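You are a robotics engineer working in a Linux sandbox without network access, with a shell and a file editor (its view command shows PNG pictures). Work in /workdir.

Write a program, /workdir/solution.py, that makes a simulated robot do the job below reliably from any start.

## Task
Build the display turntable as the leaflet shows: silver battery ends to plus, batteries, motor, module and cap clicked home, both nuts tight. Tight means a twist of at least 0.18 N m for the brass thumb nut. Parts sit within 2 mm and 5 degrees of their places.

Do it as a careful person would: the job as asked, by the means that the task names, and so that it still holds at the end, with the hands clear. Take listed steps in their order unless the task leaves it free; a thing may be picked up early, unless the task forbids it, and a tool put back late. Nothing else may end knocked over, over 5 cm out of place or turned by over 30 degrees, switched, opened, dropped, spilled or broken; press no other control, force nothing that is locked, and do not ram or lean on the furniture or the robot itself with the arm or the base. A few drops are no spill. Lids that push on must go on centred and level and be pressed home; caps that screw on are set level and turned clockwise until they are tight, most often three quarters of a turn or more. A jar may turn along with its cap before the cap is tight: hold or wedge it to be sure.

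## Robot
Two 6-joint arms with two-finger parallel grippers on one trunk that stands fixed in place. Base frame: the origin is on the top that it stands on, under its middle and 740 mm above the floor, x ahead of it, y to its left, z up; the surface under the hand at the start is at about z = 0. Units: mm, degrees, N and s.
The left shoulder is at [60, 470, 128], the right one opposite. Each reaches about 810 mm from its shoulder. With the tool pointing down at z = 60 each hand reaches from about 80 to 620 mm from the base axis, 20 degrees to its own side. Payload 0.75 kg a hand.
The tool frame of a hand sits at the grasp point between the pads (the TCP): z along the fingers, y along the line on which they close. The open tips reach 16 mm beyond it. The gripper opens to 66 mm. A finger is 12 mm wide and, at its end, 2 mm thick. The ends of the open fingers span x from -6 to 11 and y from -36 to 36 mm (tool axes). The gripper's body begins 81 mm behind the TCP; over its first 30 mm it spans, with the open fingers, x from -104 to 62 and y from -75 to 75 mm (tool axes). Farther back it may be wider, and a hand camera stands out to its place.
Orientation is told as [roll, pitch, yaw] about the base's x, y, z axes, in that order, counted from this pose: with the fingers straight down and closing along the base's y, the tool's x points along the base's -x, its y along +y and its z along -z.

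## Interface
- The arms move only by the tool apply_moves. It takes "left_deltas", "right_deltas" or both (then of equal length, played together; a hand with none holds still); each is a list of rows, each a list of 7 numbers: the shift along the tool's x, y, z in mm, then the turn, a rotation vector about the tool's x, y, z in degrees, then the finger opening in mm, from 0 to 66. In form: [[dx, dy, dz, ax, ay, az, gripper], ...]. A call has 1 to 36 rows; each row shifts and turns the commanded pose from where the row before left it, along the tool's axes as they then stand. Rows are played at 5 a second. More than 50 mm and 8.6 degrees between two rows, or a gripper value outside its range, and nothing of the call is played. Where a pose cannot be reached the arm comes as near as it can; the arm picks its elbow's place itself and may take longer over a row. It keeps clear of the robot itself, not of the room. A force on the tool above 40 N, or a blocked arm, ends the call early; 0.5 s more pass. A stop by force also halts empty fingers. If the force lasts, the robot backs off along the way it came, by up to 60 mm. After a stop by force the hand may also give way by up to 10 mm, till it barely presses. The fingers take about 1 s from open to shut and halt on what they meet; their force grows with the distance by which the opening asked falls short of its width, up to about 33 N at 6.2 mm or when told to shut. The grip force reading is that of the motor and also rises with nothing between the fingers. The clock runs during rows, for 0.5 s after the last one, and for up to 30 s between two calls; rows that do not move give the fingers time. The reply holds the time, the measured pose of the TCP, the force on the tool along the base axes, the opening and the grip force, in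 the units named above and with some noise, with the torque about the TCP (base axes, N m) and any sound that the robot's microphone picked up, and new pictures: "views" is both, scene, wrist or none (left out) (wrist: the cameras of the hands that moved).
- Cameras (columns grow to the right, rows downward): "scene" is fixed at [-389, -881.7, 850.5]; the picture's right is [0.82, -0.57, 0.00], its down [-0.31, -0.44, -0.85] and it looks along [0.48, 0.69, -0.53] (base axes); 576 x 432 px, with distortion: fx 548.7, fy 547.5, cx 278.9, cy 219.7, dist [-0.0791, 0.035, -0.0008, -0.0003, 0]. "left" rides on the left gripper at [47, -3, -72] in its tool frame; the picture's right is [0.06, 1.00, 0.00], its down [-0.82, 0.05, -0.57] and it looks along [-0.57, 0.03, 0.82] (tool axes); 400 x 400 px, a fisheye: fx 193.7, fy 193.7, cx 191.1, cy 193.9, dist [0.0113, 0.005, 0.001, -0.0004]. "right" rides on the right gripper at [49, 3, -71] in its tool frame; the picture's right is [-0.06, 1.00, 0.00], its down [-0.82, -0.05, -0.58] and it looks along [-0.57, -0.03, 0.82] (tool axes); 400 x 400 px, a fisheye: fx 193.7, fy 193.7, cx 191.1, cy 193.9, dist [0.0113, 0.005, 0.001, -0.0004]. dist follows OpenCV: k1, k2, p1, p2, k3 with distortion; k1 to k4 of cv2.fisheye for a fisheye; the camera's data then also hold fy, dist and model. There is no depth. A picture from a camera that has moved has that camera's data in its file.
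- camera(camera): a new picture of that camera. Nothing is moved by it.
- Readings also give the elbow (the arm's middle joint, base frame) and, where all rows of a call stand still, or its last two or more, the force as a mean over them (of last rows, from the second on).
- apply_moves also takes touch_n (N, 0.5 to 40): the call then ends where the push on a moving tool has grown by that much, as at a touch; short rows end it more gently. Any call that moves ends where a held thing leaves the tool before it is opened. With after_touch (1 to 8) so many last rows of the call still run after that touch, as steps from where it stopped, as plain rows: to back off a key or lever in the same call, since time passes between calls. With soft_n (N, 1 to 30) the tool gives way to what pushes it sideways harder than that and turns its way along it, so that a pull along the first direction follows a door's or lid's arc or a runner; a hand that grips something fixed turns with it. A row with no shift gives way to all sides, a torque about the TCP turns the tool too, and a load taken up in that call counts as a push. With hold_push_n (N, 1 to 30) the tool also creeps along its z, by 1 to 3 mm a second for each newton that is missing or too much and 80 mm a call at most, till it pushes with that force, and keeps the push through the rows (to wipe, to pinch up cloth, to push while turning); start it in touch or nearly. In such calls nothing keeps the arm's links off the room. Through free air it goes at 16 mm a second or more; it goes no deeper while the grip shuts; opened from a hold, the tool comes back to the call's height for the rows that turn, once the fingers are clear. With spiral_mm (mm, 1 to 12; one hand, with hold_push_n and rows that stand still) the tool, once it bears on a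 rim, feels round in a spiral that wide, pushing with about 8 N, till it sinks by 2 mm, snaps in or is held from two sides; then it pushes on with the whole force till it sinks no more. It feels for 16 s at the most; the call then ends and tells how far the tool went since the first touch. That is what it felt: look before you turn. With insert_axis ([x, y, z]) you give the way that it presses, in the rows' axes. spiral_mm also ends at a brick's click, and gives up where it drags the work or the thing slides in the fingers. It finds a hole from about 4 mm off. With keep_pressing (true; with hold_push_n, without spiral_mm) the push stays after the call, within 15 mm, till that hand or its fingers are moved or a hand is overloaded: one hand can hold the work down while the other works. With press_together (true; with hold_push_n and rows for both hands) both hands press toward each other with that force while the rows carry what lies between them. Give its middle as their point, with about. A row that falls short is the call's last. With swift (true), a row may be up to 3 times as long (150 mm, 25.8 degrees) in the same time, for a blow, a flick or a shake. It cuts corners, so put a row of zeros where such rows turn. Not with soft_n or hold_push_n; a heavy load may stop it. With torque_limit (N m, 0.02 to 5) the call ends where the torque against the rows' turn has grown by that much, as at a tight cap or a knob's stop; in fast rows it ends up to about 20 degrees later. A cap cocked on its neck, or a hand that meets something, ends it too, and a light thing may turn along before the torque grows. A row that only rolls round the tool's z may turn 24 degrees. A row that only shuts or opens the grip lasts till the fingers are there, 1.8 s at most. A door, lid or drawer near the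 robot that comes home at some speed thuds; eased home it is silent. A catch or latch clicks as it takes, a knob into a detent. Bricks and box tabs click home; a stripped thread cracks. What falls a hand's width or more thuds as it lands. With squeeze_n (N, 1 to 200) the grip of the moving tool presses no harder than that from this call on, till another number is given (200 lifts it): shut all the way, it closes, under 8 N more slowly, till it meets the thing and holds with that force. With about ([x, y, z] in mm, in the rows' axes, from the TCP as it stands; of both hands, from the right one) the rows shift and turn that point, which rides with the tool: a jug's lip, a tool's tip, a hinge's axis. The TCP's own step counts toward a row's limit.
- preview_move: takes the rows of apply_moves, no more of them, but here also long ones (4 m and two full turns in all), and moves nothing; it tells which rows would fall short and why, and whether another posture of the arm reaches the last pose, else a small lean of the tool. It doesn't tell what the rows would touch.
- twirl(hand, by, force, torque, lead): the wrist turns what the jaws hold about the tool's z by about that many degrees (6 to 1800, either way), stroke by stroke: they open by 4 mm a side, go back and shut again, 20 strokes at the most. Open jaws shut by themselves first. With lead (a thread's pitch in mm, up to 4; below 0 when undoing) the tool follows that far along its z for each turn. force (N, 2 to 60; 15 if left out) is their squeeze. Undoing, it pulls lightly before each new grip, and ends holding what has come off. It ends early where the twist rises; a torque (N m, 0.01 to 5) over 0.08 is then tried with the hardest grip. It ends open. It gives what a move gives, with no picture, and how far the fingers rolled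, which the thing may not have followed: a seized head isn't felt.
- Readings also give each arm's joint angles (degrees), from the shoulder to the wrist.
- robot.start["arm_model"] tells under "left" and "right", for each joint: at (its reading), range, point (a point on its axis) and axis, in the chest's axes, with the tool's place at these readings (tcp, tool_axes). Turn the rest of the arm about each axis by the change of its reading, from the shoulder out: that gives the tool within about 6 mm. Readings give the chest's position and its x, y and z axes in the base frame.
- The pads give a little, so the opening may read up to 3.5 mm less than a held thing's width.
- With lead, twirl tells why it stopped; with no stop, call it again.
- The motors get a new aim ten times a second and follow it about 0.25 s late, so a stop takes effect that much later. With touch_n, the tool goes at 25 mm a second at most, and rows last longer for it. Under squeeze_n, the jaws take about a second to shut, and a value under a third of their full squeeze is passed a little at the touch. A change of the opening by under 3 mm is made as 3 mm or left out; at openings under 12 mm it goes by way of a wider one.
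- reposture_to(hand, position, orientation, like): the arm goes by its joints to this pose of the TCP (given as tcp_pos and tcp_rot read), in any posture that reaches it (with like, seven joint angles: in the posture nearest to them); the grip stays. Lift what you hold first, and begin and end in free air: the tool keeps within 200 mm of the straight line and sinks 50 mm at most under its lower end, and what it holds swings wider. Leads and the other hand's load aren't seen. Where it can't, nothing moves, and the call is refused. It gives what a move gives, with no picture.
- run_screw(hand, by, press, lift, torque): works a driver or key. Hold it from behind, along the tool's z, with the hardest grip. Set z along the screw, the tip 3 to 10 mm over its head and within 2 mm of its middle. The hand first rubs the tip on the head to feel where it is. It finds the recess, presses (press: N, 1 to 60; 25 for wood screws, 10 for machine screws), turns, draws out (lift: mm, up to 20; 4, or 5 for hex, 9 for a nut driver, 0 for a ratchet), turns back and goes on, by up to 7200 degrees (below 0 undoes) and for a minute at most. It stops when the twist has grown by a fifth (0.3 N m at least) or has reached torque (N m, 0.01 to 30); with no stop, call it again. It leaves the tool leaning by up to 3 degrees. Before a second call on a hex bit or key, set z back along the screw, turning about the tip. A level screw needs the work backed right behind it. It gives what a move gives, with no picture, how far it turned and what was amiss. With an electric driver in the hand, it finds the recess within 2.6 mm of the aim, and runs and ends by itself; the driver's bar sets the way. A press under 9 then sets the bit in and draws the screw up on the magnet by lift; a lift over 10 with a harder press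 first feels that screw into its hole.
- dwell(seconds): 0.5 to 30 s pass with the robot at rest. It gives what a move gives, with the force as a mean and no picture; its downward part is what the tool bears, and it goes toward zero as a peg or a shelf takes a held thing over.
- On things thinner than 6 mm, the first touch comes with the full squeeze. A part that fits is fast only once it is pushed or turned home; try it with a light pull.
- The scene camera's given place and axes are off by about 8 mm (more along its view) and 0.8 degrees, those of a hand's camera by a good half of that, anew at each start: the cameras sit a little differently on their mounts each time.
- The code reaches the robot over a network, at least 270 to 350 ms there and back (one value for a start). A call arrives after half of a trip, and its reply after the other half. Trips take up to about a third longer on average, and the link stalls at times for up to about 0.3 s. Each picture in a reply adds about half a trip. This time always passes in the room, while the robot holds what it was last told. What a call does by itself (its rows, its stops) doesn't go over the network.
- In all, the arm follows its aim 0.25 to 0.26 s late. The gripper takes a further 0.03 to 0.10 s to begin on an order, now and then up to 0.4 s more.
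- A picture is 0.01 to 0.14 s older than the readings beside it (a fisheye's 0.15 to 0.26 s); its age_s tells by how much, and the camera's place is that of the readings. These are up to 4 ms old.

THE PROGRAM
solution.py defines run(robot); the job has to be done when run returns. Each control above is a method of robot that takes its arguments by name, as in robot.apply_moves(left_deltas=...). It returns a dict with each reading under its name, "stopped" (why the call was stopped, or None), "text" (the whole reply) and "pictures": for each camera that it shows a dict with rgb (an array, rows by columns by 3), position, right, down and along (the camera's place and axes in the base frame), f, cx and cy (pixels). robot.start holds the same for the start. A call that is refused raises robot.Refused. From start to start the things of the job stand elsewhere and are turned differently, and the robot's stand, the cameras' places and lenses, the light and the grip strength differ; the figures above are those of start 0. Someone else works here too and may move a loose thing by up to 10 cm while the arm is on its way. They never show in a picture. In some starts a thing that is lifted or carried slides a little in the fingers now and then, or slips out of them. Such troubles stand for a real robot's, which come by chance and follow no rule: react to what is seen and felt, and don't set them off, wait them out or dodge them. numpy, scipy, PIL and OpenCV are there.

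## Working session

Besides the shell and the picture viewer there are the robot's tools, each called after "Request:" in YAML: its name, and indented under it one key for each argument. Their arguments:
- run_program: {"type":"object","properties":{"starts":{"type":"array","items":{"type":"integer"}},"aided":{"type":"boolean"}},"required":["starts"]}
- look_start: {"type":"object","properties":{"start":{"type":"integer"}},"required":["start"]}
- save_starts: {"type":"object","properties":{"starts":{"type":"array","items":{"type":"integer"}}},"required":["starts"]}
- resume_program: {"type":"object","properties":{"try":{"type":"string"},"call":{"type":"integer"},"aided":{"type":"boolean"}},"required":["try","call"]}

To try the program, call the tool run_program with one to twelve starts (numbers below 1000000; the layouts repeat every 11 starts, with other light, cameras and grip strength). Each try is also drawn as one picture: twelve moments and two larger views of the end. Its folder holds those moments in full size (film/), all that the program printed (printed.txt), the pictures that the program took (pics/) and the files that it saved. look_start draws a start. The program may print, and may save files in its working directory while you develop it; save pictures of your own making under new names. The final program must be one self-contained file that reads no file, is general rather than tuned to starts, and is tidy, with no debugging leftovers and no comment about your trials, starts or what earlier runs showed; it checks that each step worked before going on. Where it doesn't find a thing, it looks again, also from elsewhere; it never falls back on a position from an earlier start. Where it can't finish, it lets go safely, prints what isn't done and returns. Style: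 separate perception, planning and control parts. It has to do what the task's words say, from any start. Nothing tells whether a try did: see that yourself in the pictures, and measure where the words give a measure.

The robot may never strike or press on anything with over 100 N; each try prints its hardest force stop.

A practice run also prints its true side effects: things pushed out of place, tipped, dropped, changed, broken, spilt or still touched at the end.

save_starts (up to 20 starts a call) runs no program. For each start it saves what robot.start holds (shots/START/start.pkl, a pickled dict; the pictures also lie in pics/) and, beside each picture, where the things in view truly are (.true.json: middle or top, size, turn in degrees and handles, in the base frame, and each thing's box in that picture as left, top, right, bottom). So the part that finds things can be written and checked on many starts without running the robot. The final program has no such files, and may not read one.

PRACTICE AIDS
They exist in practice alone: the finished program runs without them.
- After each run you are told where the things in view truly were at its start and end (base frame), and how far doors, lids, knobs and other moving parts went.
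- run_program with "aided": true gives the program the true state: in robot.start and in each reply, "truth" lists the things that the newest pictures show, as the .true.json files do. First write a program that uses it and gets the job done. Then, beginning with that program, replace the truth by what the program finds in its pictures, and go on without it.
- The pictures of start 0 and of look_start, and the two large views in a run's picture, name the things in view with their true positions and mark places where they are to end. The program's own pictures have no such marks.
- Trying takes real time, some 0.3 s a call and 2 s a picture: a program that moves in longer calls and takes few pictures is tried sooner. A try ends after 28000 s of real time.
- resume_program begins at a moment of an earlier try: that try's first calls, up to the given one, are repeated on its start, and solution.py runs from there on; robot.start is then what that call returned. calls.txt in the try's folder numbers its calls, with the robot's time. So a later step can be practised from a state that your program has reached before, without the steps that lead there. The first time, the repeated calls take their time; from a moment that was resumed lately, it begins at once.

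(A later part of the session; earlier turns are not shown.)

View /workdir/pics/all_scene.png

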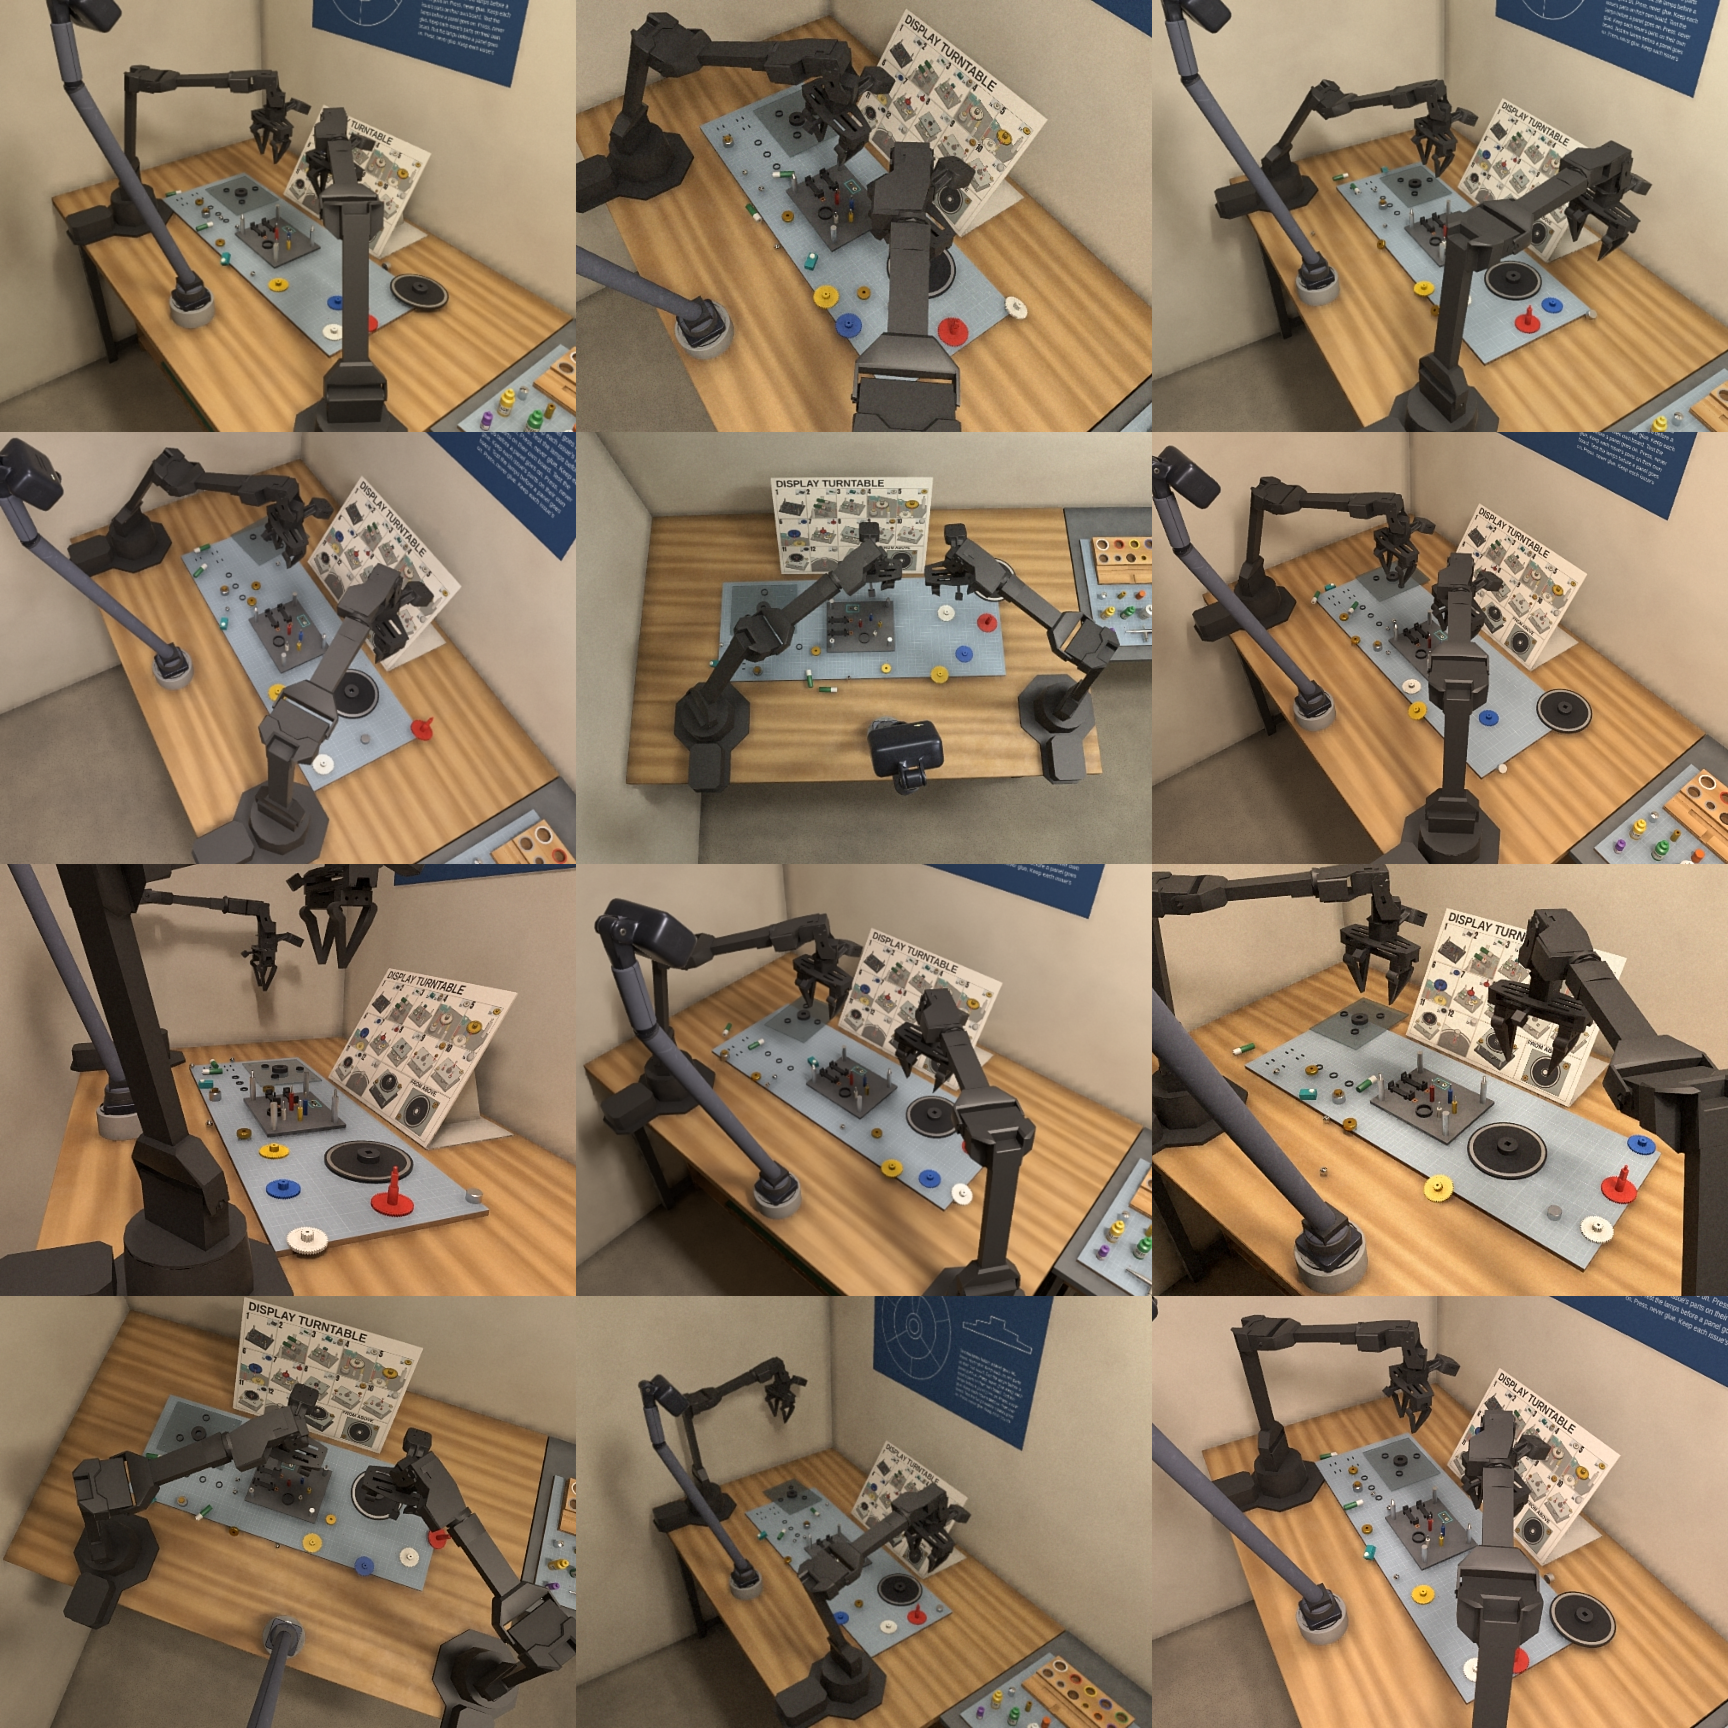

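```bash
cd /workdir; mkdir -p dev; cat > solution.py <<'EOF'
import numpy as np, os, sys, time, pickle
from scipy.spatial.transform import Rotation as Rot
R0 = np.diag([-1.,1,-1])
def rot_of(rpy): return Rot.from_euler('xyz', rpy, degrees=True).as_matrix() @ R0
class Arm:
    def __init__(s, robot, name):
        s.robot=robot; s.n=name; s.r=robot.start
        s.p=np.array(s.r[name+'_tcp_pos']); s.R=rot_of(s.r[name+'_tcp_rot']); s.g=66
    def go(s,p,R,g=None,views='none',still=2,**k):
        p=np.array(p,float); g=s.g if g is None else g
        rv=Rot.from_matrix(s.R.T@R).as_rotvec(degrees=True)
        n=int(max(1,np.ceil(np.linalg.norm(p-s.p)/30),np.ceil(np.linalg.norm(rv)/8)))
        rows=[];Rc=s.R
        for i in range(n):
            rows.append(list(map(float,list(Rc.T@(p-s.p)/n)+list(rv/n)+[g])))
            Rc=Rc@Rot.from_rotvec(rv/n,degrees=True).as_matrix()
        rows+=[[0,0,0,0,0,0,g]]*still
        s.r=s.robot.apply_moves(**{s.n+'_deltas':rows},views=views,**k)
        s.p,s.R,s.g=p,R,g
        print(s.n,'cmd',p.round(1),'err',(np.array(s.r[s.n+'_tcp_pos'])-p).round(1),'rerr',Rot.from_matrix(rot_of(s.r[s.n+'_tcp_rot'])@R.T).as_rotvec(degrees=True).round(1),s.r['stopped'],s.r[s.n+'_force'],s.r[s.n+'_joint angles'],s.r['time_s'])
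        return s.r
def run(robot):
    print(os.getcwd(), os.listdir('.'), os.path.exists('/workdir/dev'), os.cpu_count(), sys.version)
    print([a for a in dir(robot) if not a.startswith('_')])
    print(robot.start.get('truth'))
    L=Arm(robot,'left');Rr=Arm(robot,'right')
    Rr.go([300,-300,250],rot_of([0,0,0]))
    # leaflet
    for y in (200,110,20):
        for z,x in ((290,490),(220,460),(150,430)):
            r=L.go([x,y,z],rot_of([0,-50,0]),views='wrist')
    print(r['text']); print(r.keys()); print(r.get('truth'))
    L.go([350,110,220],rot_of([0,0,0]),views='wrist')
    L.go([350,110,150],rot_of([0,25,0]),views='wrist')
    L.go([320,110,130],rot_of([0,25,0]),views='both')
EOF
```

```text
(no output)
```

Request:
run_program:
  starts: [0]
  aided: true

```text
start 0: the program ran to its end; ended at 29 s after 13 calls; force stops 0; side effects: none; picture: runs/003_start0/film.png
truly, at the start (base frame, mm): white gear middle [213.0, -245.0, 17.0], turned -90.0 degrees; yellow gear middle [210.0, -42.0, 17.0], turned 170.0 degrees; blue gear middle [283.0, -176.0, 17.0], turned 153.0 degrees; red drive gear middle [288.0, -263.0, 39.0], turned -123.0 degrees; clear top plate middle [373.0, 385.0, 18.0], turned -90.0 degrees; steel ball middle [249.0, 297.0, 17.0], turned 125.0 degrees; steel ball middle [262.0, 229.0, 17.0], turned -174.0 degrees; steel ball middle [180.0, 25.0, 17.0], turned -162.0 degrees; black platter middle [468.0, -258.0, 18.0], turned -87.0 degrees; green battery middle [209.0, 522.0, 7.0], turned -12.0 degrees; green battery middle [189.0, 285.0, 17.0], turned -1.0 degrees; brass thumb nut middle [241.0, 411.0, 17.0], turned -171.0 degrees; brass thumb nut middle [183.0, 188.0, 17.0], turned -92.0 degrees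; round motor middle [224.0, 340.0, 22.0], turned 77.0 degrees; speed module middle [158.0, 120.0, 17.0], turned -134.0 degrees; silver centre cap middle [476.0, -141.0, 11.0], turned 87.0 degrees
truly, at the end (base frame, mm): white gear middle [213.0, -245.0, 17.0], turned -90.0 degrees; yellow gear middle [210.0, -42.0, 17.0], turned 170.0 degrees; blue gear middle [283.0, -176.0, 17.0], turned 153.0 degrees; red drive gear middle [288.0, -263.0, 39.0], turned -123.0 degrees; clear top plate middle [373.0, 385.0, 18.0], turned -90.0 degrees; steel ball middle [249.0, 297.0, 17.0], turned 125.0 degrees; steel ball middle [262.0, 229.0, 17.0], turned -174.0 degrees; steel ball middle [180.0, 25.0, 17.0], turned -162.0 degrees; black platter middle [468.0, -258.0, 18.0], turned -87.0 degrees; green battery middle [209.0, 522.0, 7.0], turned -12.0 degrees; green battery middle [189.0, 285.0, 17.0], turned -1.0 degrees; brass thumb nut middle [241.0, 411.0, 17.0], turned -171.0 degrees; brass thumb nut middle [183.0, 188.0, 17.0], turned -92.0 degrees; round motor middle [224.0, 340.0, 22.0], turned 77.0 degrees; speed module middle [158.0, 120.0, 17.0], turned -134.0 degrees; silver centre cap middle [476.0, -141.0, 11.0], turned 87.0 degrees
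gear', 'centre': [210.0, -42.0, 17.0], 'size': [46.0, 46.0, 14.0], 'yaw': 170.0, 'tilt': 0, 'foot_top_z': [10.0, 24.0]}, {'name': 'blue gear', 'centre': [283.0, -176.0, 17.0], 'size': [46.0, 46.0, 14.0], 'yaw': 153.0, 'tilt': 0, 'foot_top_z': [10.0, 24.0]}, {'name': 'red drive gear', 'centre': [288.0, -263.0, 39.0], 'size': [54.0, 54.0, 58.0], 'yaw': -123.0, 'tilt': 0, 'foot_top_z': [10.0, 69.0]}, {'name': 'clear top plate', 'centre': [373.0, 385.0, 18.0], 'size': [190.0, 150.0, 15.0], 'yaw': -90.0, 'tilt': 0, 'foot_top_z': [10.0, 25.0]}, {'name': 'steel ball', 'centre': [249.0, 297.0, 17.0], 'size': [14.0, 14.0, 14.0], 'yaw': 125.0, 'tilt': 0, 'foot_top_z': [10.0, 24.0]}, {'name': 'steel ball', 'centre': [262.0, 229.0, 17.0], 'size': [14.0, 14.0, 14.0], 'yaw': -174.0, 'tilt': 0, 'foot_top_z': [10.0, 24.0]}, {'name': 'steel ball', 'centre': [180.0, 25.0, 17.0], 'size': [14.0, 14.0, 14.0], 'yaw': -162.0, 'tilt': 0, 'foot_top_z': [10.0, 24.0]}, {'name': 'black platter', 'centre': [468.0, -258.0, 18.0], 'size': [140.0, 140.0, 17.0], 'yaw': -87.0, 'tilt': 8, 'foot_top_z': [0.0, 36.0]}, {'name': 'green battery', 'centre': [209.0, 522.0, 7.0], 'size': [50.0, 14.0, 14.0], 'yaw': -12.0, 'tilt': 0, 'foot_top_z': [0.0, 14.0]}, {'name': 'green battery', 'centre': [189.0, 285.0, 17.0], 'size': [50.0, 14.0, 14.0], 'yaw': -1.0, 'tilt': 0, 'foot_top_z': [10.0, 24.0]}, {'name': 'brass thumb nut', 'centre': [241.0, 411.0, 17.0], 'size': [26.0, 26.0, 13.0], 'yaw': -171.0, 'tilt': 0, 'foot_top_z': [10.0, 23.0]}, {'name': 'brass thumb nut', 'centre': [183.0, 188.0, 17.0], 'size': [26.0, 26.0, 13.0], 'yaw': -92.0, 'tilt': 0, 'foot_top_z': [10.0, 23.0]}, {'name': 'round motor', 'centre': [224.0, 340.0, 22.0], 'size': [26.0, 26.0, 24.0], 'yaw': 77.0, 'tilt': 0, 'foot_top_z': [10.0, 35.0]}, {'name':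 'speed module', 'centre': [158.0, 120.0, 17.0], 'size': [32.0, 18.0, 17.0], 'yaw': -134.0, 'tilt': 33, 'foot_top_z': [0.0, 34.0]}, {'name': 'silver centre cap', 'centre': [476.0, -141.0, 11.0], 'size': [22.0, 22.0, 13.0], 'yaw': 87.0, 'tilt': 90, 'foot_top_z': [-4.0, 26.0]}]
left cmd [350. 110. 220.] err [ -1.6  -3.2 -10.6] rerr [ 1.2  0.6 -0.2] None [0.5, -1.2, -3.3] [51.7, 22.5, 0.0, 62.4, -0.2, 96.5, 51.4] 24.9
left cmd [350. 110. 150.] err [-1.9 -1.2 -0.1] rerr [ 0.5 -0.4 -0.1] None [-5.8, 4.9, -1.0] [44.3, 34.6, 0.0, 57.3, 17.3, 105.9, 46.4] 27.1
left cmd [320. 110. 130.] err [ 4.2 -0.7 -7.6] rerr [0.9 0.1 0.1] None [8.4, -9.1, 0.0] [46.2, 31.6, 0.0, 67.8, 17.5, 98.8, 46.3] 28.9
```

```bash
cd /workdir; ls runs/003_start0 runs/003_start0/pics; cut -c1-600 runs/003_start0/printed.txt; cat runs/003_start0/calls.txt | cut -c1-200
python3 -c "
import cv2,numpy as np,glob
fs=sorted(glob.glob('runs/003_start0/pics/*_left.png'))
print(fs)
ims=[cv2.imread(f) for f in fs][-12:]
cv2.imwrite('pics/a.png',np.vstack([np.hstack(ims[i*4:i*4+4]) for i in range(3)]))
"
```

```text
runs/003_start0:
calls.txt
film
film.png
pics
printed.txt
solution.py

runs/003_start0/pics:
000_left.json
000_left.png
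000_right.json
000_right.png
000_scene.json
000_scene.png
002_left.json
002_left.png
004_left.json
004_left.png
005_left.json
005_left.png
006_left.json
006_left.png
008_left.json
008_left.png
009_left.json
009_left.png
010_left.json
010_left.png
012_left.json
012_left.png
013_left.json
013_left.png
014_left.json
014_left.png
016_left.json
016_left.png
017_left.json
017_left.png
017_scene.json
017_scene.png
/workdir/runs/003_start0 ['.link', 'solution.py', 'printed.txt', 'pics'] True 2 3.13.15 (main, Aug  5 2026, 12:25:43) [GCC 15.3.0]
['Refused', 'start']
[{'name': 'white gear', 'centre': [213.0, -245.0, 17.0], 'size': [46.0, 46.0, 14.0], 'yaw': -90.0, 'tilt': 0, 'foot_top_z': [10.0, 24.0]}, {'name': 'yellow gear', 'centre': [210.0, -42.0, 17.0], 'size': [46.0, 46.0, 14.0], 'yaw': 170.0, 'tilt': 0, 'foot_top_z': [10.0, 24.0]}, {'name': 'blue gear', 'centre': [283.0, -176.0, 17.0], 'size': [46.0, 46.0, 14.0], 'yaw': 153.0, 'tilt': 0, 'foot_top_z': [10.0, 24.0]}, {'name': 'red drive gear', 'centre': [288.0, -263.0, 39.0], 'size': [54.0, 54.0, 58.0], 'yaw': -123.0, 'tilt': 0, 'foot_top_z': [10.0, 69.0]}, {'name': 'clear top plate', 'centre': [373.
right cmd [ 300. -300.  250.] err [ 0.9  1.3 -0.9] rerr [ 0.3 -0.1  0. ] None [3.7, 4.1, 1.9] [35.3, -12.1, 0.0, 99.3, 0.2, 92.6, 35.2] 2.7
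left cmd [490. 200. 290.] err [ 2.8  0.4 -3.6] rerr [0.3 0.7 0.1] None [5.5, -5.1, 3.3] [43.8, 6.0, 0.0, 84.7, -39.2, 56.6, 56.2] 5.3
left cmd [460. 200. 220.] err [ 4.   1.1 -5. ] rerr [0.6 0.7 0.2] None [5.8, -6.0, 0.7] [47.0, 4.0, 0.0, 101.1, -48.4, 48.5, 71.5] 7.3
left cmd [430. 200. 150.] err [3.  1.5 5.6] rerr [-0.4 -0.3  0.1] None [1.1, -0.3, 3.0] [50.7, 4.1, 0.0, 113.6, -60.3, 43.2, 90.3] 9.2
left cmd [490. 110. 290.] err [0.3 3.4 0. ] rerr [0.1 0.2 0.3] None [-6.1, 8.5, -4.7] [52.1, 19.0, 0.0, 65.8, -41.5, 66.2, 59.6] 11.8
left cmd [460. 110. 220.] err [ 3.2  0.3 -7.4] rerr [1.  0.7 0. ] None [5.8, -8.7, 1.0] [55.2, 17.2, 0.0, 83.1, -47.9, 57.8, 73.4] 13.7
left cmd [430. 110. 150.] err [2.8 1.3 0.3] rerr [ 0.1 -0.  -0. ] None [1.5, -2.6, 1.6] [58.5, 17.1, 0.0, 96.2, -56.4, 51.7, 89.4] 15.7
left cmd [490.  20. 290.] err [-0.7  1.1  0.5] rerr [0.3 0.2 0.1] None [-6.9, 10.4, -5.4] [58.4, 44.5, 0.0, 22.1, -41.0, 83.9, 51.6] 18.3
left cmd [460.  20. 220.] err [  2.8  -0.1 -10.5] rerr [ 1.4  0.8 -0. ] None [7.9, -13.0, 2.4] [61.0, 34.3, 0.0, 56.2, -45.8, 69.0, 69.4] 20.2
left cmd [430.  20. 150.] err [  2.5   0.5 -10.4] rerr [1.3 0.6 0.1] None [5.8, -10.6, -0.2] [64.0, 33.1, 0.0, 71.9, -51.6, 61.5, 83.8] 22.2
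time_s: 22.2
left_tcp_pos: [432.5, 20.5, 139.6]
left_tcp_rot: [2.0, -49.4, -1.4]
left_force: [5.8, -10.6, -0.2]
left_mean force: [5.59, -10.54, -0.64]
left_torque: [0.08, 0.08, 0.04]
left_gripper_width: 66.0
left_grasp_force: 0.1
left_joint angles: [64.0, 33.1, 0.0, 71.9, -51.6, 61.5, 83.8]
left_elbow: [154.1, 278.1, 346.9]
right_tcp_pos: [299.9, -299.9, 248.4]
right_tcp_rot: [0.3, 0.1, 0.0]
right_force: [1.9, 2.5, 0.7]
right_mean force: [1.56, 1.48, 0.37]
right_torque: [-0.07, 0.02, -0.08]
right_gripper_width: 66.0
right_grasp_force: 0.0
right_joint angles: [35.1, -12.3, 0.0, 99.6, 0.3, 92.7, 35.1]
right_elbow: [54.8, -473.2, 434.0]
left joints allow a turn about the tool's z of: [260.0, -90.0]
chest position: [-0.1, 0.0, 128.0]
chest axes: [[1.0, 0.0, 0.0], [0.0, 1.0, 0.0], [0.0, 0.0, 1.0]]
dict_keys(['stopped', 'text', 'time_s', 'left_tcp_pos', 'left_tcp_rot', 'left_force', 'left_mean force', 'left_torque', 'left_gripper_width', 'left_grasp_force', 'left_joint angles', 'left_elbow', 'right_tcp_pos', 'right_tcp_rot', 'right_force', 'right_mean force', 'right_torque', 'right_gripper_width', 'right_grasp_force', 'right_joint angles', 'right_elbow', "left joints allow a turn about the tool's z of", 'chest position', 'chest axes', 'truth', 'pictures'])
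[{'name': 'white gear', 'centre': [213.0, -245.0, 17.0], 'size': [46.0, 46.0, 14.0], 'yaw': -90.0, 'tilt': 0, 'foot_top_z': [10.0, 24.0]}, {'name': 'yellow gear', 'centre': [210.0, -42.0, 17.0], 'size': [46.0, 46.0, 14.0], 'yaw': 170.0, 'tilt': 0, 'foot_top_z': [10.0, 24.0]}, {'name': 'blue gear', 'centre': [283.0, -176.0, 17.0], 'size': [46.0, 46.0, 14.0], 'yaw': 153.0, 'tilt': 0, 'foot_top_z': [10.0, 24.0]}, {'name': 'red drive gear', 'centre': [288.0, -263.0, 39.0], 'size': [54.0, 54.0, 58.0], 'yaw': -123.0, 'tilt': 0, 'foot_top_z': [10.0, 69.0]}, {'name': 'clear top plate', 'centre': [373.
left cmd [350. 110. 220.] err [ -1.6  -3.2 -10.6] rerr [ 1.2  0.6 -0.2] None [0.5, -1.2, -3.3] [51.7, 22.5, 0.0, 62.4, -0.2, 96.5, 51.4] 24.9
left cmd [350. 110. 150.] err [-1.9 -1.2 -0.1] rerr [ 0.5 -0.4 -0.1] None [-5.8, 4.9, -1.0] [44.3, 34.6, 0.0, 57.3, 17.3, 105.9, 46.4] 27.1
left cmd [320. 110. 130.] err [ 4.2 -0.7 -7.6] rerr [0.9 0.1 0.1] None [8.4, -9.1, 0.0] [46.2, 31.6, 0.0, 67.8, 17.5, 98.8, 46.3] 28.9
1 2.7 s apply_moves
2 5.3 s apply_moves
3 7.3 s apply_moves
4 9.2 s apply_moves
5 11.8 s apply_moves
6 13.7 s apply_moves
7 15.7 s apply_moves
8 18.3 s apply_moves
9 20.2 s apply_moves
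10 22.2 s apply_moves
11 24.9 s apply_moves
12 27.1 s apply_moves
13 28.9 s apply_moves
['runs/003_start0/pics/000_left.png', 'runs/003_start0/pics/002_left.png', 'runs/003_start0/pics/004_left.png', 'runs/003_start0/pics/005_left.png', 'runs/003_start0/pics/006_left.png', 'runs/003_start0/pics/008_left.png', 'runs/003_start0/pics/009_left.png', 'runs/003_start0/pics/010_left.png', 'runs/003_start0/pics/012_left.png', 'runs/003_start0/pics/013_left.png', 'runs/003_start0/pics/014_left.png', 'runs/003_start0/pics/016_left.png', 'runs/003_start0/pics/017_left.png']
```

View /workdir/pics/a.png

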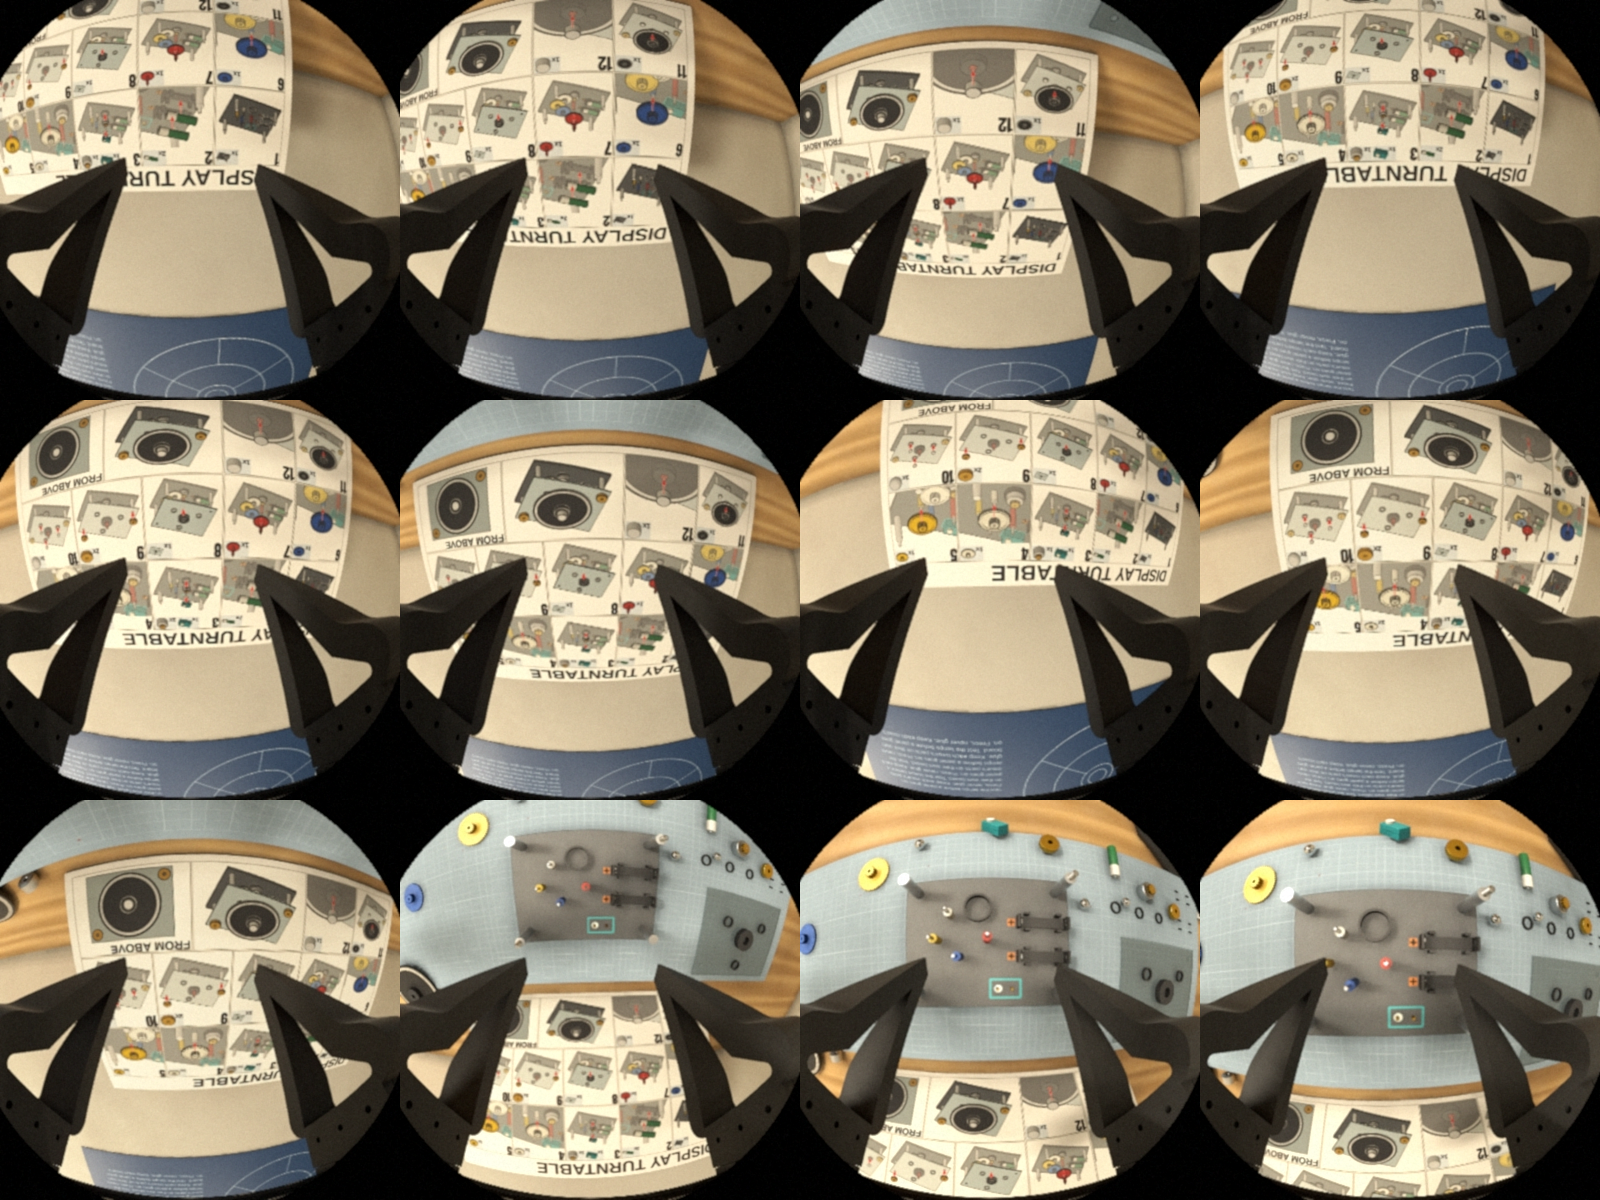

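```bash
cd /workdir; cat > dev/cam.py <<'EOF'
import numpy as np, cv2, json
def load(path):
    d=json.load(open(path.replace('.png','.json')))
    d={k:(np.array(v) if isinstance(v,list) else v) for k,v in d.items()}
    d['rgb']=cv2.imread(path)[:,:,::-1].copy()
    return d
def project(c,P):
    P=np.asarray(P,float); R=np.array([c['right'],c['down'],c['along']])
    q=(P-c['position'])@R.T
    if c['model']=='fisheye':
        r=np.hypot(q[...,0],q[...,1]); th=np.arctan2(r,q[...,2]); k=c['dist']
        td=th*(1+k[0]*th**2+k[1]*th**4+k[2]*th**6+k[3]*th**8); s=td/np.maximum(r,1e-9)
        return np.stack([c['cx']+c['f']*q[...,0]*s,c['cy']+c['fy']*q[...,1]*s],-1)
    x=q[...,0]/q[...,2];y=q[...,1]/q[...,2];k=c['dist'];r2=x*x+y*y
    f=1+k[0]*r2+k[1]*r2*r2+k[4]*r2**3
    return np.stack([c['cx']+c['f']*(x*f+2*k[2]*x*y+k[3]*(r2+2*x*x)),c['cy']+c['fy']*(y*f+k[2]*(r2+2*y*y)+2*k[3]*x*y)],-1)
def ray(c,uv):
    uv=np.asarray(uv,float); x=(uv[...,0]-c['cx'])/c['f']; y=(uv[...,1]-c['cy'])/c['fy']
    td=np.hypot(x,y); th=td.copy(); k=c['dist']
    for _ in range(8): th=td/(1+k[0]*th**2+k[1]*th**4+k[2]*th**6+k[3]*th**8)
    s=np.sin(th)/np.maximum(td,1e-9)
    return np.stack([x*s,y*s,np.cos(th)],-1)@np.array([c['right'],c['down'],c['along']])
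def warp(c,o,u,v,w,h,s):
    a,b=np.meshgrid((np.arange(int(w*s))+.5)/s-w/2,(np.arange(int(h*s))+.5)/s-h/2)
    P=np.array(o)+a[...,None]*np.array(u)+b[...,None]*np.array(v)
    m=project(c,P).astype(np.float32)
    return cv2.remap(c['rgb'],m[...,0],m[...,1],cv2.INTER_CUBIC)
def tri(cs,uvs):
    A=np.zeros((3,3));b=np.zeros(3)
    for c,uv in zip(cs,uvs):
        d=ray(c,uv);M=np.eye(3)-np.outer(d,d);A+=M;b+=M@c['position']
    return np.linalg.solve(A,b)
def save(p,rgb): cv2.imwrite(p,rgb[:,:,::-1])
EOF
python3 -c "
import sys; sys.path.insert(0,'dev')
from cam import *
c=[load(f'runs/003_start0/pics/{i:03d}_left.png') for i in (2,4,5,6,8,9,10,12,13,14)]
print('top-left',tri([c[0],c[1],c[2],c[3]],[(287,190),(267,243),(262,274),(333,185)]))
print('bottom-left',tri([c[2],c[5],c[4]],[(297,57),(356,70),(350,28)]))
print('bottom-right',tri([c[5],c[8],c[9]],[(16,75),(65,74),(95,195)]))
"
```

```text
top-left [620.80779374 318.9234127  262.62096847]
bottom-left [479.37573374 309.20553404  -7.06798488]
bottom-right [441.92211031 -39.76874225  66.45543497]
```

```bash
cd /workdir; python3 - <<'EOF'
import re
s=open('solution.py').read()
i=s.index('def run(robot)')
s=s[:i]+'''def run(robot):
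    L=Arm(robot,'left');Rr=Arm(robot,'right')
    Rr.go([300,-300,250],rot_of([0,0,0]))
    u=np.array([.46,0,.89]);n=np.array([-.89,0,.46])
    for t in (235,160,75):
        for y in ((270,190,110,30,-40) if t!=160 else (-40,30,110,190,270)):
            p=np.array([482,y,0])+u*(t+25)+n*38
            r=L.go(p,rot_of([0,-62 if t>100 else -50,0]),views='wrist',still=3)
    L.go([420,200,220],rot_of([0,0,0]))
    for x,y,z,pt in ((350,110,130,10),(350,60,110,0),(350,150,110,0),(400,110,110,0),(310,110,110,0),(350,110,70,-25),(350,110,110,30)):
        if z<100: continue
        L.go([x,y,z],rot_of([0,pt,0]),views='wrist',still=3)
    for x,y,z,pt in ((280,280,70,0),(230,300,70,0),(270,370,70,0),(250,440,70,0),(230,520,70,0),(230,190,70,0),(200,120,70,0),(220,30,70,0),(400,385,90,0)):
        L.go([x,y,z],rot_of([0,pt,0]),views='wrist',still=3) if y>250 else (L.go([x,y,130],rot_of([0,pt,0])),L.go([x,y,z],rot_of([0,pt,0]),views='wrist',still=3),L.go([x,y,130],rot_of([0,pt,0])))
    L.go([300,300,250],rot_of([0,0,0]))
    for x,y,z,pt in ((240,-42,70,0),(300,-176,70,0),(240,-245,100,0),(320,-263,100,0),(480,-258,100,0),(480,-160,70,0)):
        Rr.go([x,y,130],rot_of([0,pt,0]))
        Rr.go([x,y,z],rot_of([0,pt,0]),views='wrist',still=3)
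        Rr.go([x,y,130],rot_of([0,pt,0]))
'''
open('solution.py','w').write(s)
EOF
```

```text
(no output)
```

Request:
run_program:
  starts: [0]

```text
start 0: the program ran to its end; ended at 122 s after 57 calls; force stops 0; side effects: none; picture: runs/004_start0/film.png
truly, at the start (base frame, mm): white gear middle [213.0, -245.0, 17.0], turned -90.0 degrees; yellow gear middle [210.0, -42.0, 17.0], turned 170.0 degrees; blue gear middle [283.0, -176.0, 17.0], turned 153.0 degrees; red drive gear middle [288.0, -263.0, 39.0], turned -123.0 degrees; clear top plate middle [373.0, 385.0, 18.0], turned -90.0 degrees; steel ball middle [249.0, 297.0, 17.0], turned 125.0 degrees; steel ball middle [262.0, 229.0, 17.0], turned -174.0 degrees; steel ball middle [180.0, 25.0, 17.0], turned -162.0 degrees; black platter middle [468.0, -258.0, 18.0], turned -87.0 degrees; green battery middle [209.0, 522.0, 7.0], turned -12.0 degrees; green battery middle [189.0, 285.0, 17.0], turned -1.0 degrees; brass thumb nut middle [241.0, 411.0, 17.0], turned -171.0 degrees; brass thumb nut middle [183.0, 188.0, 17.0], turned -92.0 degrees; round motor middle [224.0, 340.0, 22.0], turned 77.0 degrees; speed module middle [158.0, 120.0, 17.0], turned -134.0 degrees; silver centre cap middle [476.0, -141.0, 11.0], turned 87.0 degrees
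truly, at the end (base frame, mm): white gear middle [213.0, -245.0, 17.0], turned -90.0 degrees; yellow gear middle [210.0, -42.0, 17.0], turned 170.0 degrees; blue gear middle [283.0, -176.0, 17.0], turned 153.0 degrees; clear top plate middle [373.0, 385.0, 18.0], turned -90.0 degrees; steel ball middle [180.0, 25.0, 17.0], turned -162.0 degrees; black platter middle [468.0, -258.0, 18.0], turned -87.0 degrees; green battery middle [209.0, 522.0, 7.0], turned -12.0 degrees; green battery middle [189.0, 285.0, 17.0], turned -1.0 degrees; brass thumb nut middle [241.0, 411.0, 17.0], turned -171.0 degrees; brass thumb nut middle [183.0, 188.0, 17.0], turned -92.0 degrees; round motor middle [224.0, 340.0, 22.0], turned 77.0 degrees; speed module middle [158.0, 120.0, 17.0], turned -134.0 degrees; silver centre cap middle [476.0, -141.0, 11.0], turned 87.0 degrees; turntable leaflet middle [583.0, 110.0, 133.0], turned -90.0 degrees; turntable chassis middle [313.0, 110.0, 47.0], turned -90.0 degrees; turntable project board middle [313.0, 110.0, 7.0], turned -90.0 degrees
rerr [-0.2  0.   0. ] None [-3.1, -8.2, -1.1] [66.9, 21.8, 0.0, 78.5, -0.1, 79.9, 66.9] 91.2
right cmd [240. -42.  70.] err [3.2 0.7 4. ] rerr [ 0.6 -0.4 -0.1] None [0.3, 0.9, 3.4] [66.9, 25.1, 0.0, 84.5, -0.1, 69.7, 66.9] 93.0
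right cmd [240. -42. 130.] err [  1.6  -3.1 -10.2] rerr [-1.3  0.4 -0.1] None [-0.2, -0.6, -4.1] [66.9, 23.2, 0.0, 78.5, -0.1, 79.6, 66.9] 94.8
right cmd [ 300. -176.  130.] err [ 1.8  1.8 -2.3] rerr [-0.2  0.2 -0.2] None [4.7, 7.3, 0.5] [50.7, 7.3, 0.0, 100.3, 0.1, 72.7, 50.8] 97.0
right cmd [ 300. -176.   70.] err [1.2 0.9 5.3] rerr [ 0.7 -0.4 -0.3] None [0.3, 1.4, 2.3] [50.6, 10.1, 0.0, 107.2, 0.2, 61.8, 50.8] 98.8
right cmd [ 300. -176.  130.] err [-1.6 -2.7 -6.1] rerr [-0.7  0.7 -0.2] None [-0.7, -0.1, -4.3] [50.7, 6.9, 0.0, 101.6, 0.2, 72.5, 50.8] 100.5
right cmd [ 240. -245.  130.] err [ 3.4 -0.5 -1.2] rerr [ 0.2 -0.  -0.2] None [4.7, 4.6, 0.3] [50.6, -9.6, 0.0, 120.2, 0.2, 69.3, 50.7] 102.5
right cmd [ 240. -245.  100.] err [2.3 0.6 4.2] rerr [ 0.8 -0.5 -0.1] None [1.6, 0.2, 3.5] [51.0, -8.2, 0.0, 123.8, 0.2, 63.5, 51.0] 104.1
right cmd [ 240. -245.  130.] err [-1.2 -2.9 -4.8] rerr [-0.3  0.4 -0.2] None [0.7, 0.4, -4.2] [51.0, -9.8, 0.0, 121.1, 0.2, 69.2, 51.0] 105.7
right cmd [ 320. -263.  130.] err [-2.6 -1.6 -1.7] rerr [ 0.4  0.1 -0.2] None [-5.1, -2.3, -2.0] [38.3, -2.4, 0.0, 112.3, 0.5, 70.0, 38.4] 107.5
right cmd [ 320. -263.  100.] err [0.9 1.  3.7] rerr [ 0.9 -0.5 -0.3] None [0.5, 0.4, 1.5] [38.3, -0.3, 0.0, 115.0, 0.5, 64.5, 38.4] 109.1
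right cmd [ 320. -263.  130.] err [-2.8 -1.8 -6.7] rerr [-0.1  0.8 -0.2] None [-0.5, 0.1, -3.8] [38.3, -1.6, 0.0, 112.4, 0.5, 70.0, 38.3] 110.7
right cmd [ 480. -258.  130.] err [-3.  -0.4 -0.3] rerr [ 0.5  0.5 -0.3] None [-9.0, -3.9, -2.6] [26.6, 23.2, 0.0, 76.6, 0.7, 80.5, 26.7] 113.1
right cmd [ 480. -258.  100.] err [0.5 1.3 4.6] rerr [ 0.8 -0.2 -0.3] None [1.0, 1.5, 2.6] [26.6, 24.5, 0.0, 79.3, 0.7, 75.7, 26.7] 114.7
right cmd [ 480. -258.  130.] err [-2.5 -0.2 -9.1] rerr [-0.1  1.6 -0.2] None [-1.0, -0.2, -4.5] [26.6, 24.5, 0.0, 76.2, 0.7, 80.8, 26.7] 116.2
right cmd [ 480. -160.  130.] err [-2.  -3.3  0.8] rerr [0.4 0.5 0.1] None [-10.5, -7.0, -2.0] [36.0, 34.6, 0.0, 57.4, 0.7, 88.2, 35.9] 118.2
right cmd [ 480. -160.   70.] err [ 2.  -0.7  5.3] rerr [ 0.7  0.1 -0.1] None [1.0, 1.2, 3.0] [36.0, 36.8, 0.0, 64.2, 0.7, 78.6, 35.9] 120.0
right cmd [ 480. -160.  130.] err [  0.3  -1.7 -13.9] rerr [-0.5  1.7  0. ] None [0.4, 0.2, -3.7] [36.0, 36.9, 0.0, 56.3, 0.7, 88.6, 35.9] 121.8
```

```bash
cd /workdir; python3 - <<'EOF'
import sys,glob; sys.path.insert(0,'dev')
from cam import *
fs=sorted(glob.glob('runs/004_start0/pics/*_left.png'))[1:]
cs=[load(f) for f in fs]
u=np.array([.46,0,.89]);n=np.array([-.89,0,.46])
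rows=[]
k=0
for t in (235,160,75):
    row={}
    for y in ((270,190,110,30,-40) if t!=160 else (-40,30,110,190,270)):
        row[-y]=warp(cs[k],np.array([482,y,0])+u*(t-10),[0,-1,0],-u,100,110,3.6); k+=1
    rows.append(np.hstack([row[a] for a in sorted(row)]))
save('pics/a.png',np.vstack(rows))
ims=[c['rgb'] for c in cs[15:]]+[load(f)['rgb'] for f in sorted(glob.glob('runs/004_start0/pics/*_right.png'))[1:]]
print(len(ims),fs[15:])
ims+= [ims[0]*0]*3
save('pics/b.png',np.vstack([np.hstack([cv2.resize(i[:280],None,fx=1.5,fy=1.5,interpolation=cv2.INTER_CUBIC) for i in ims[j*3:j*3+3]]) for j in range(4)]))
save('pics/c.png',np.vstack([np.hstack([cv2.resize(i[:280],None,fx=1.5,fy=1.5,interpolation=cv2.INTER_CUBIC) for i in ims[j*3:j*3+3]]) for j in range(4,7)]))
EOF
```

```text
21 ['runs/004_start0/pics/024_left.png', 'runs/004_start0/pics/025_left.png', 'runs/004_start0/pics/026_left.png', 'runs/004_start0/pics/028_left.png', 'runs/004_start0/pics/029_left.png', 'runs/004_start0/pics/030_left.png', 'runs/004_start0/pics/032_left.png', 'runs/004_start0/pics/033_left.png', 'runs/004_start0/pics/034_left.png', 'runs/004_start0/pics/036_left.png', 'runs/004_start0/pics/037_left.png', 'runs/004_start0/pics/040_left.png', 'runs/004_start0/pics/044_left.png', 'runs/004_start0/pics/048_left.png', 'runs/004_start0/pics/050_left.png']
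```

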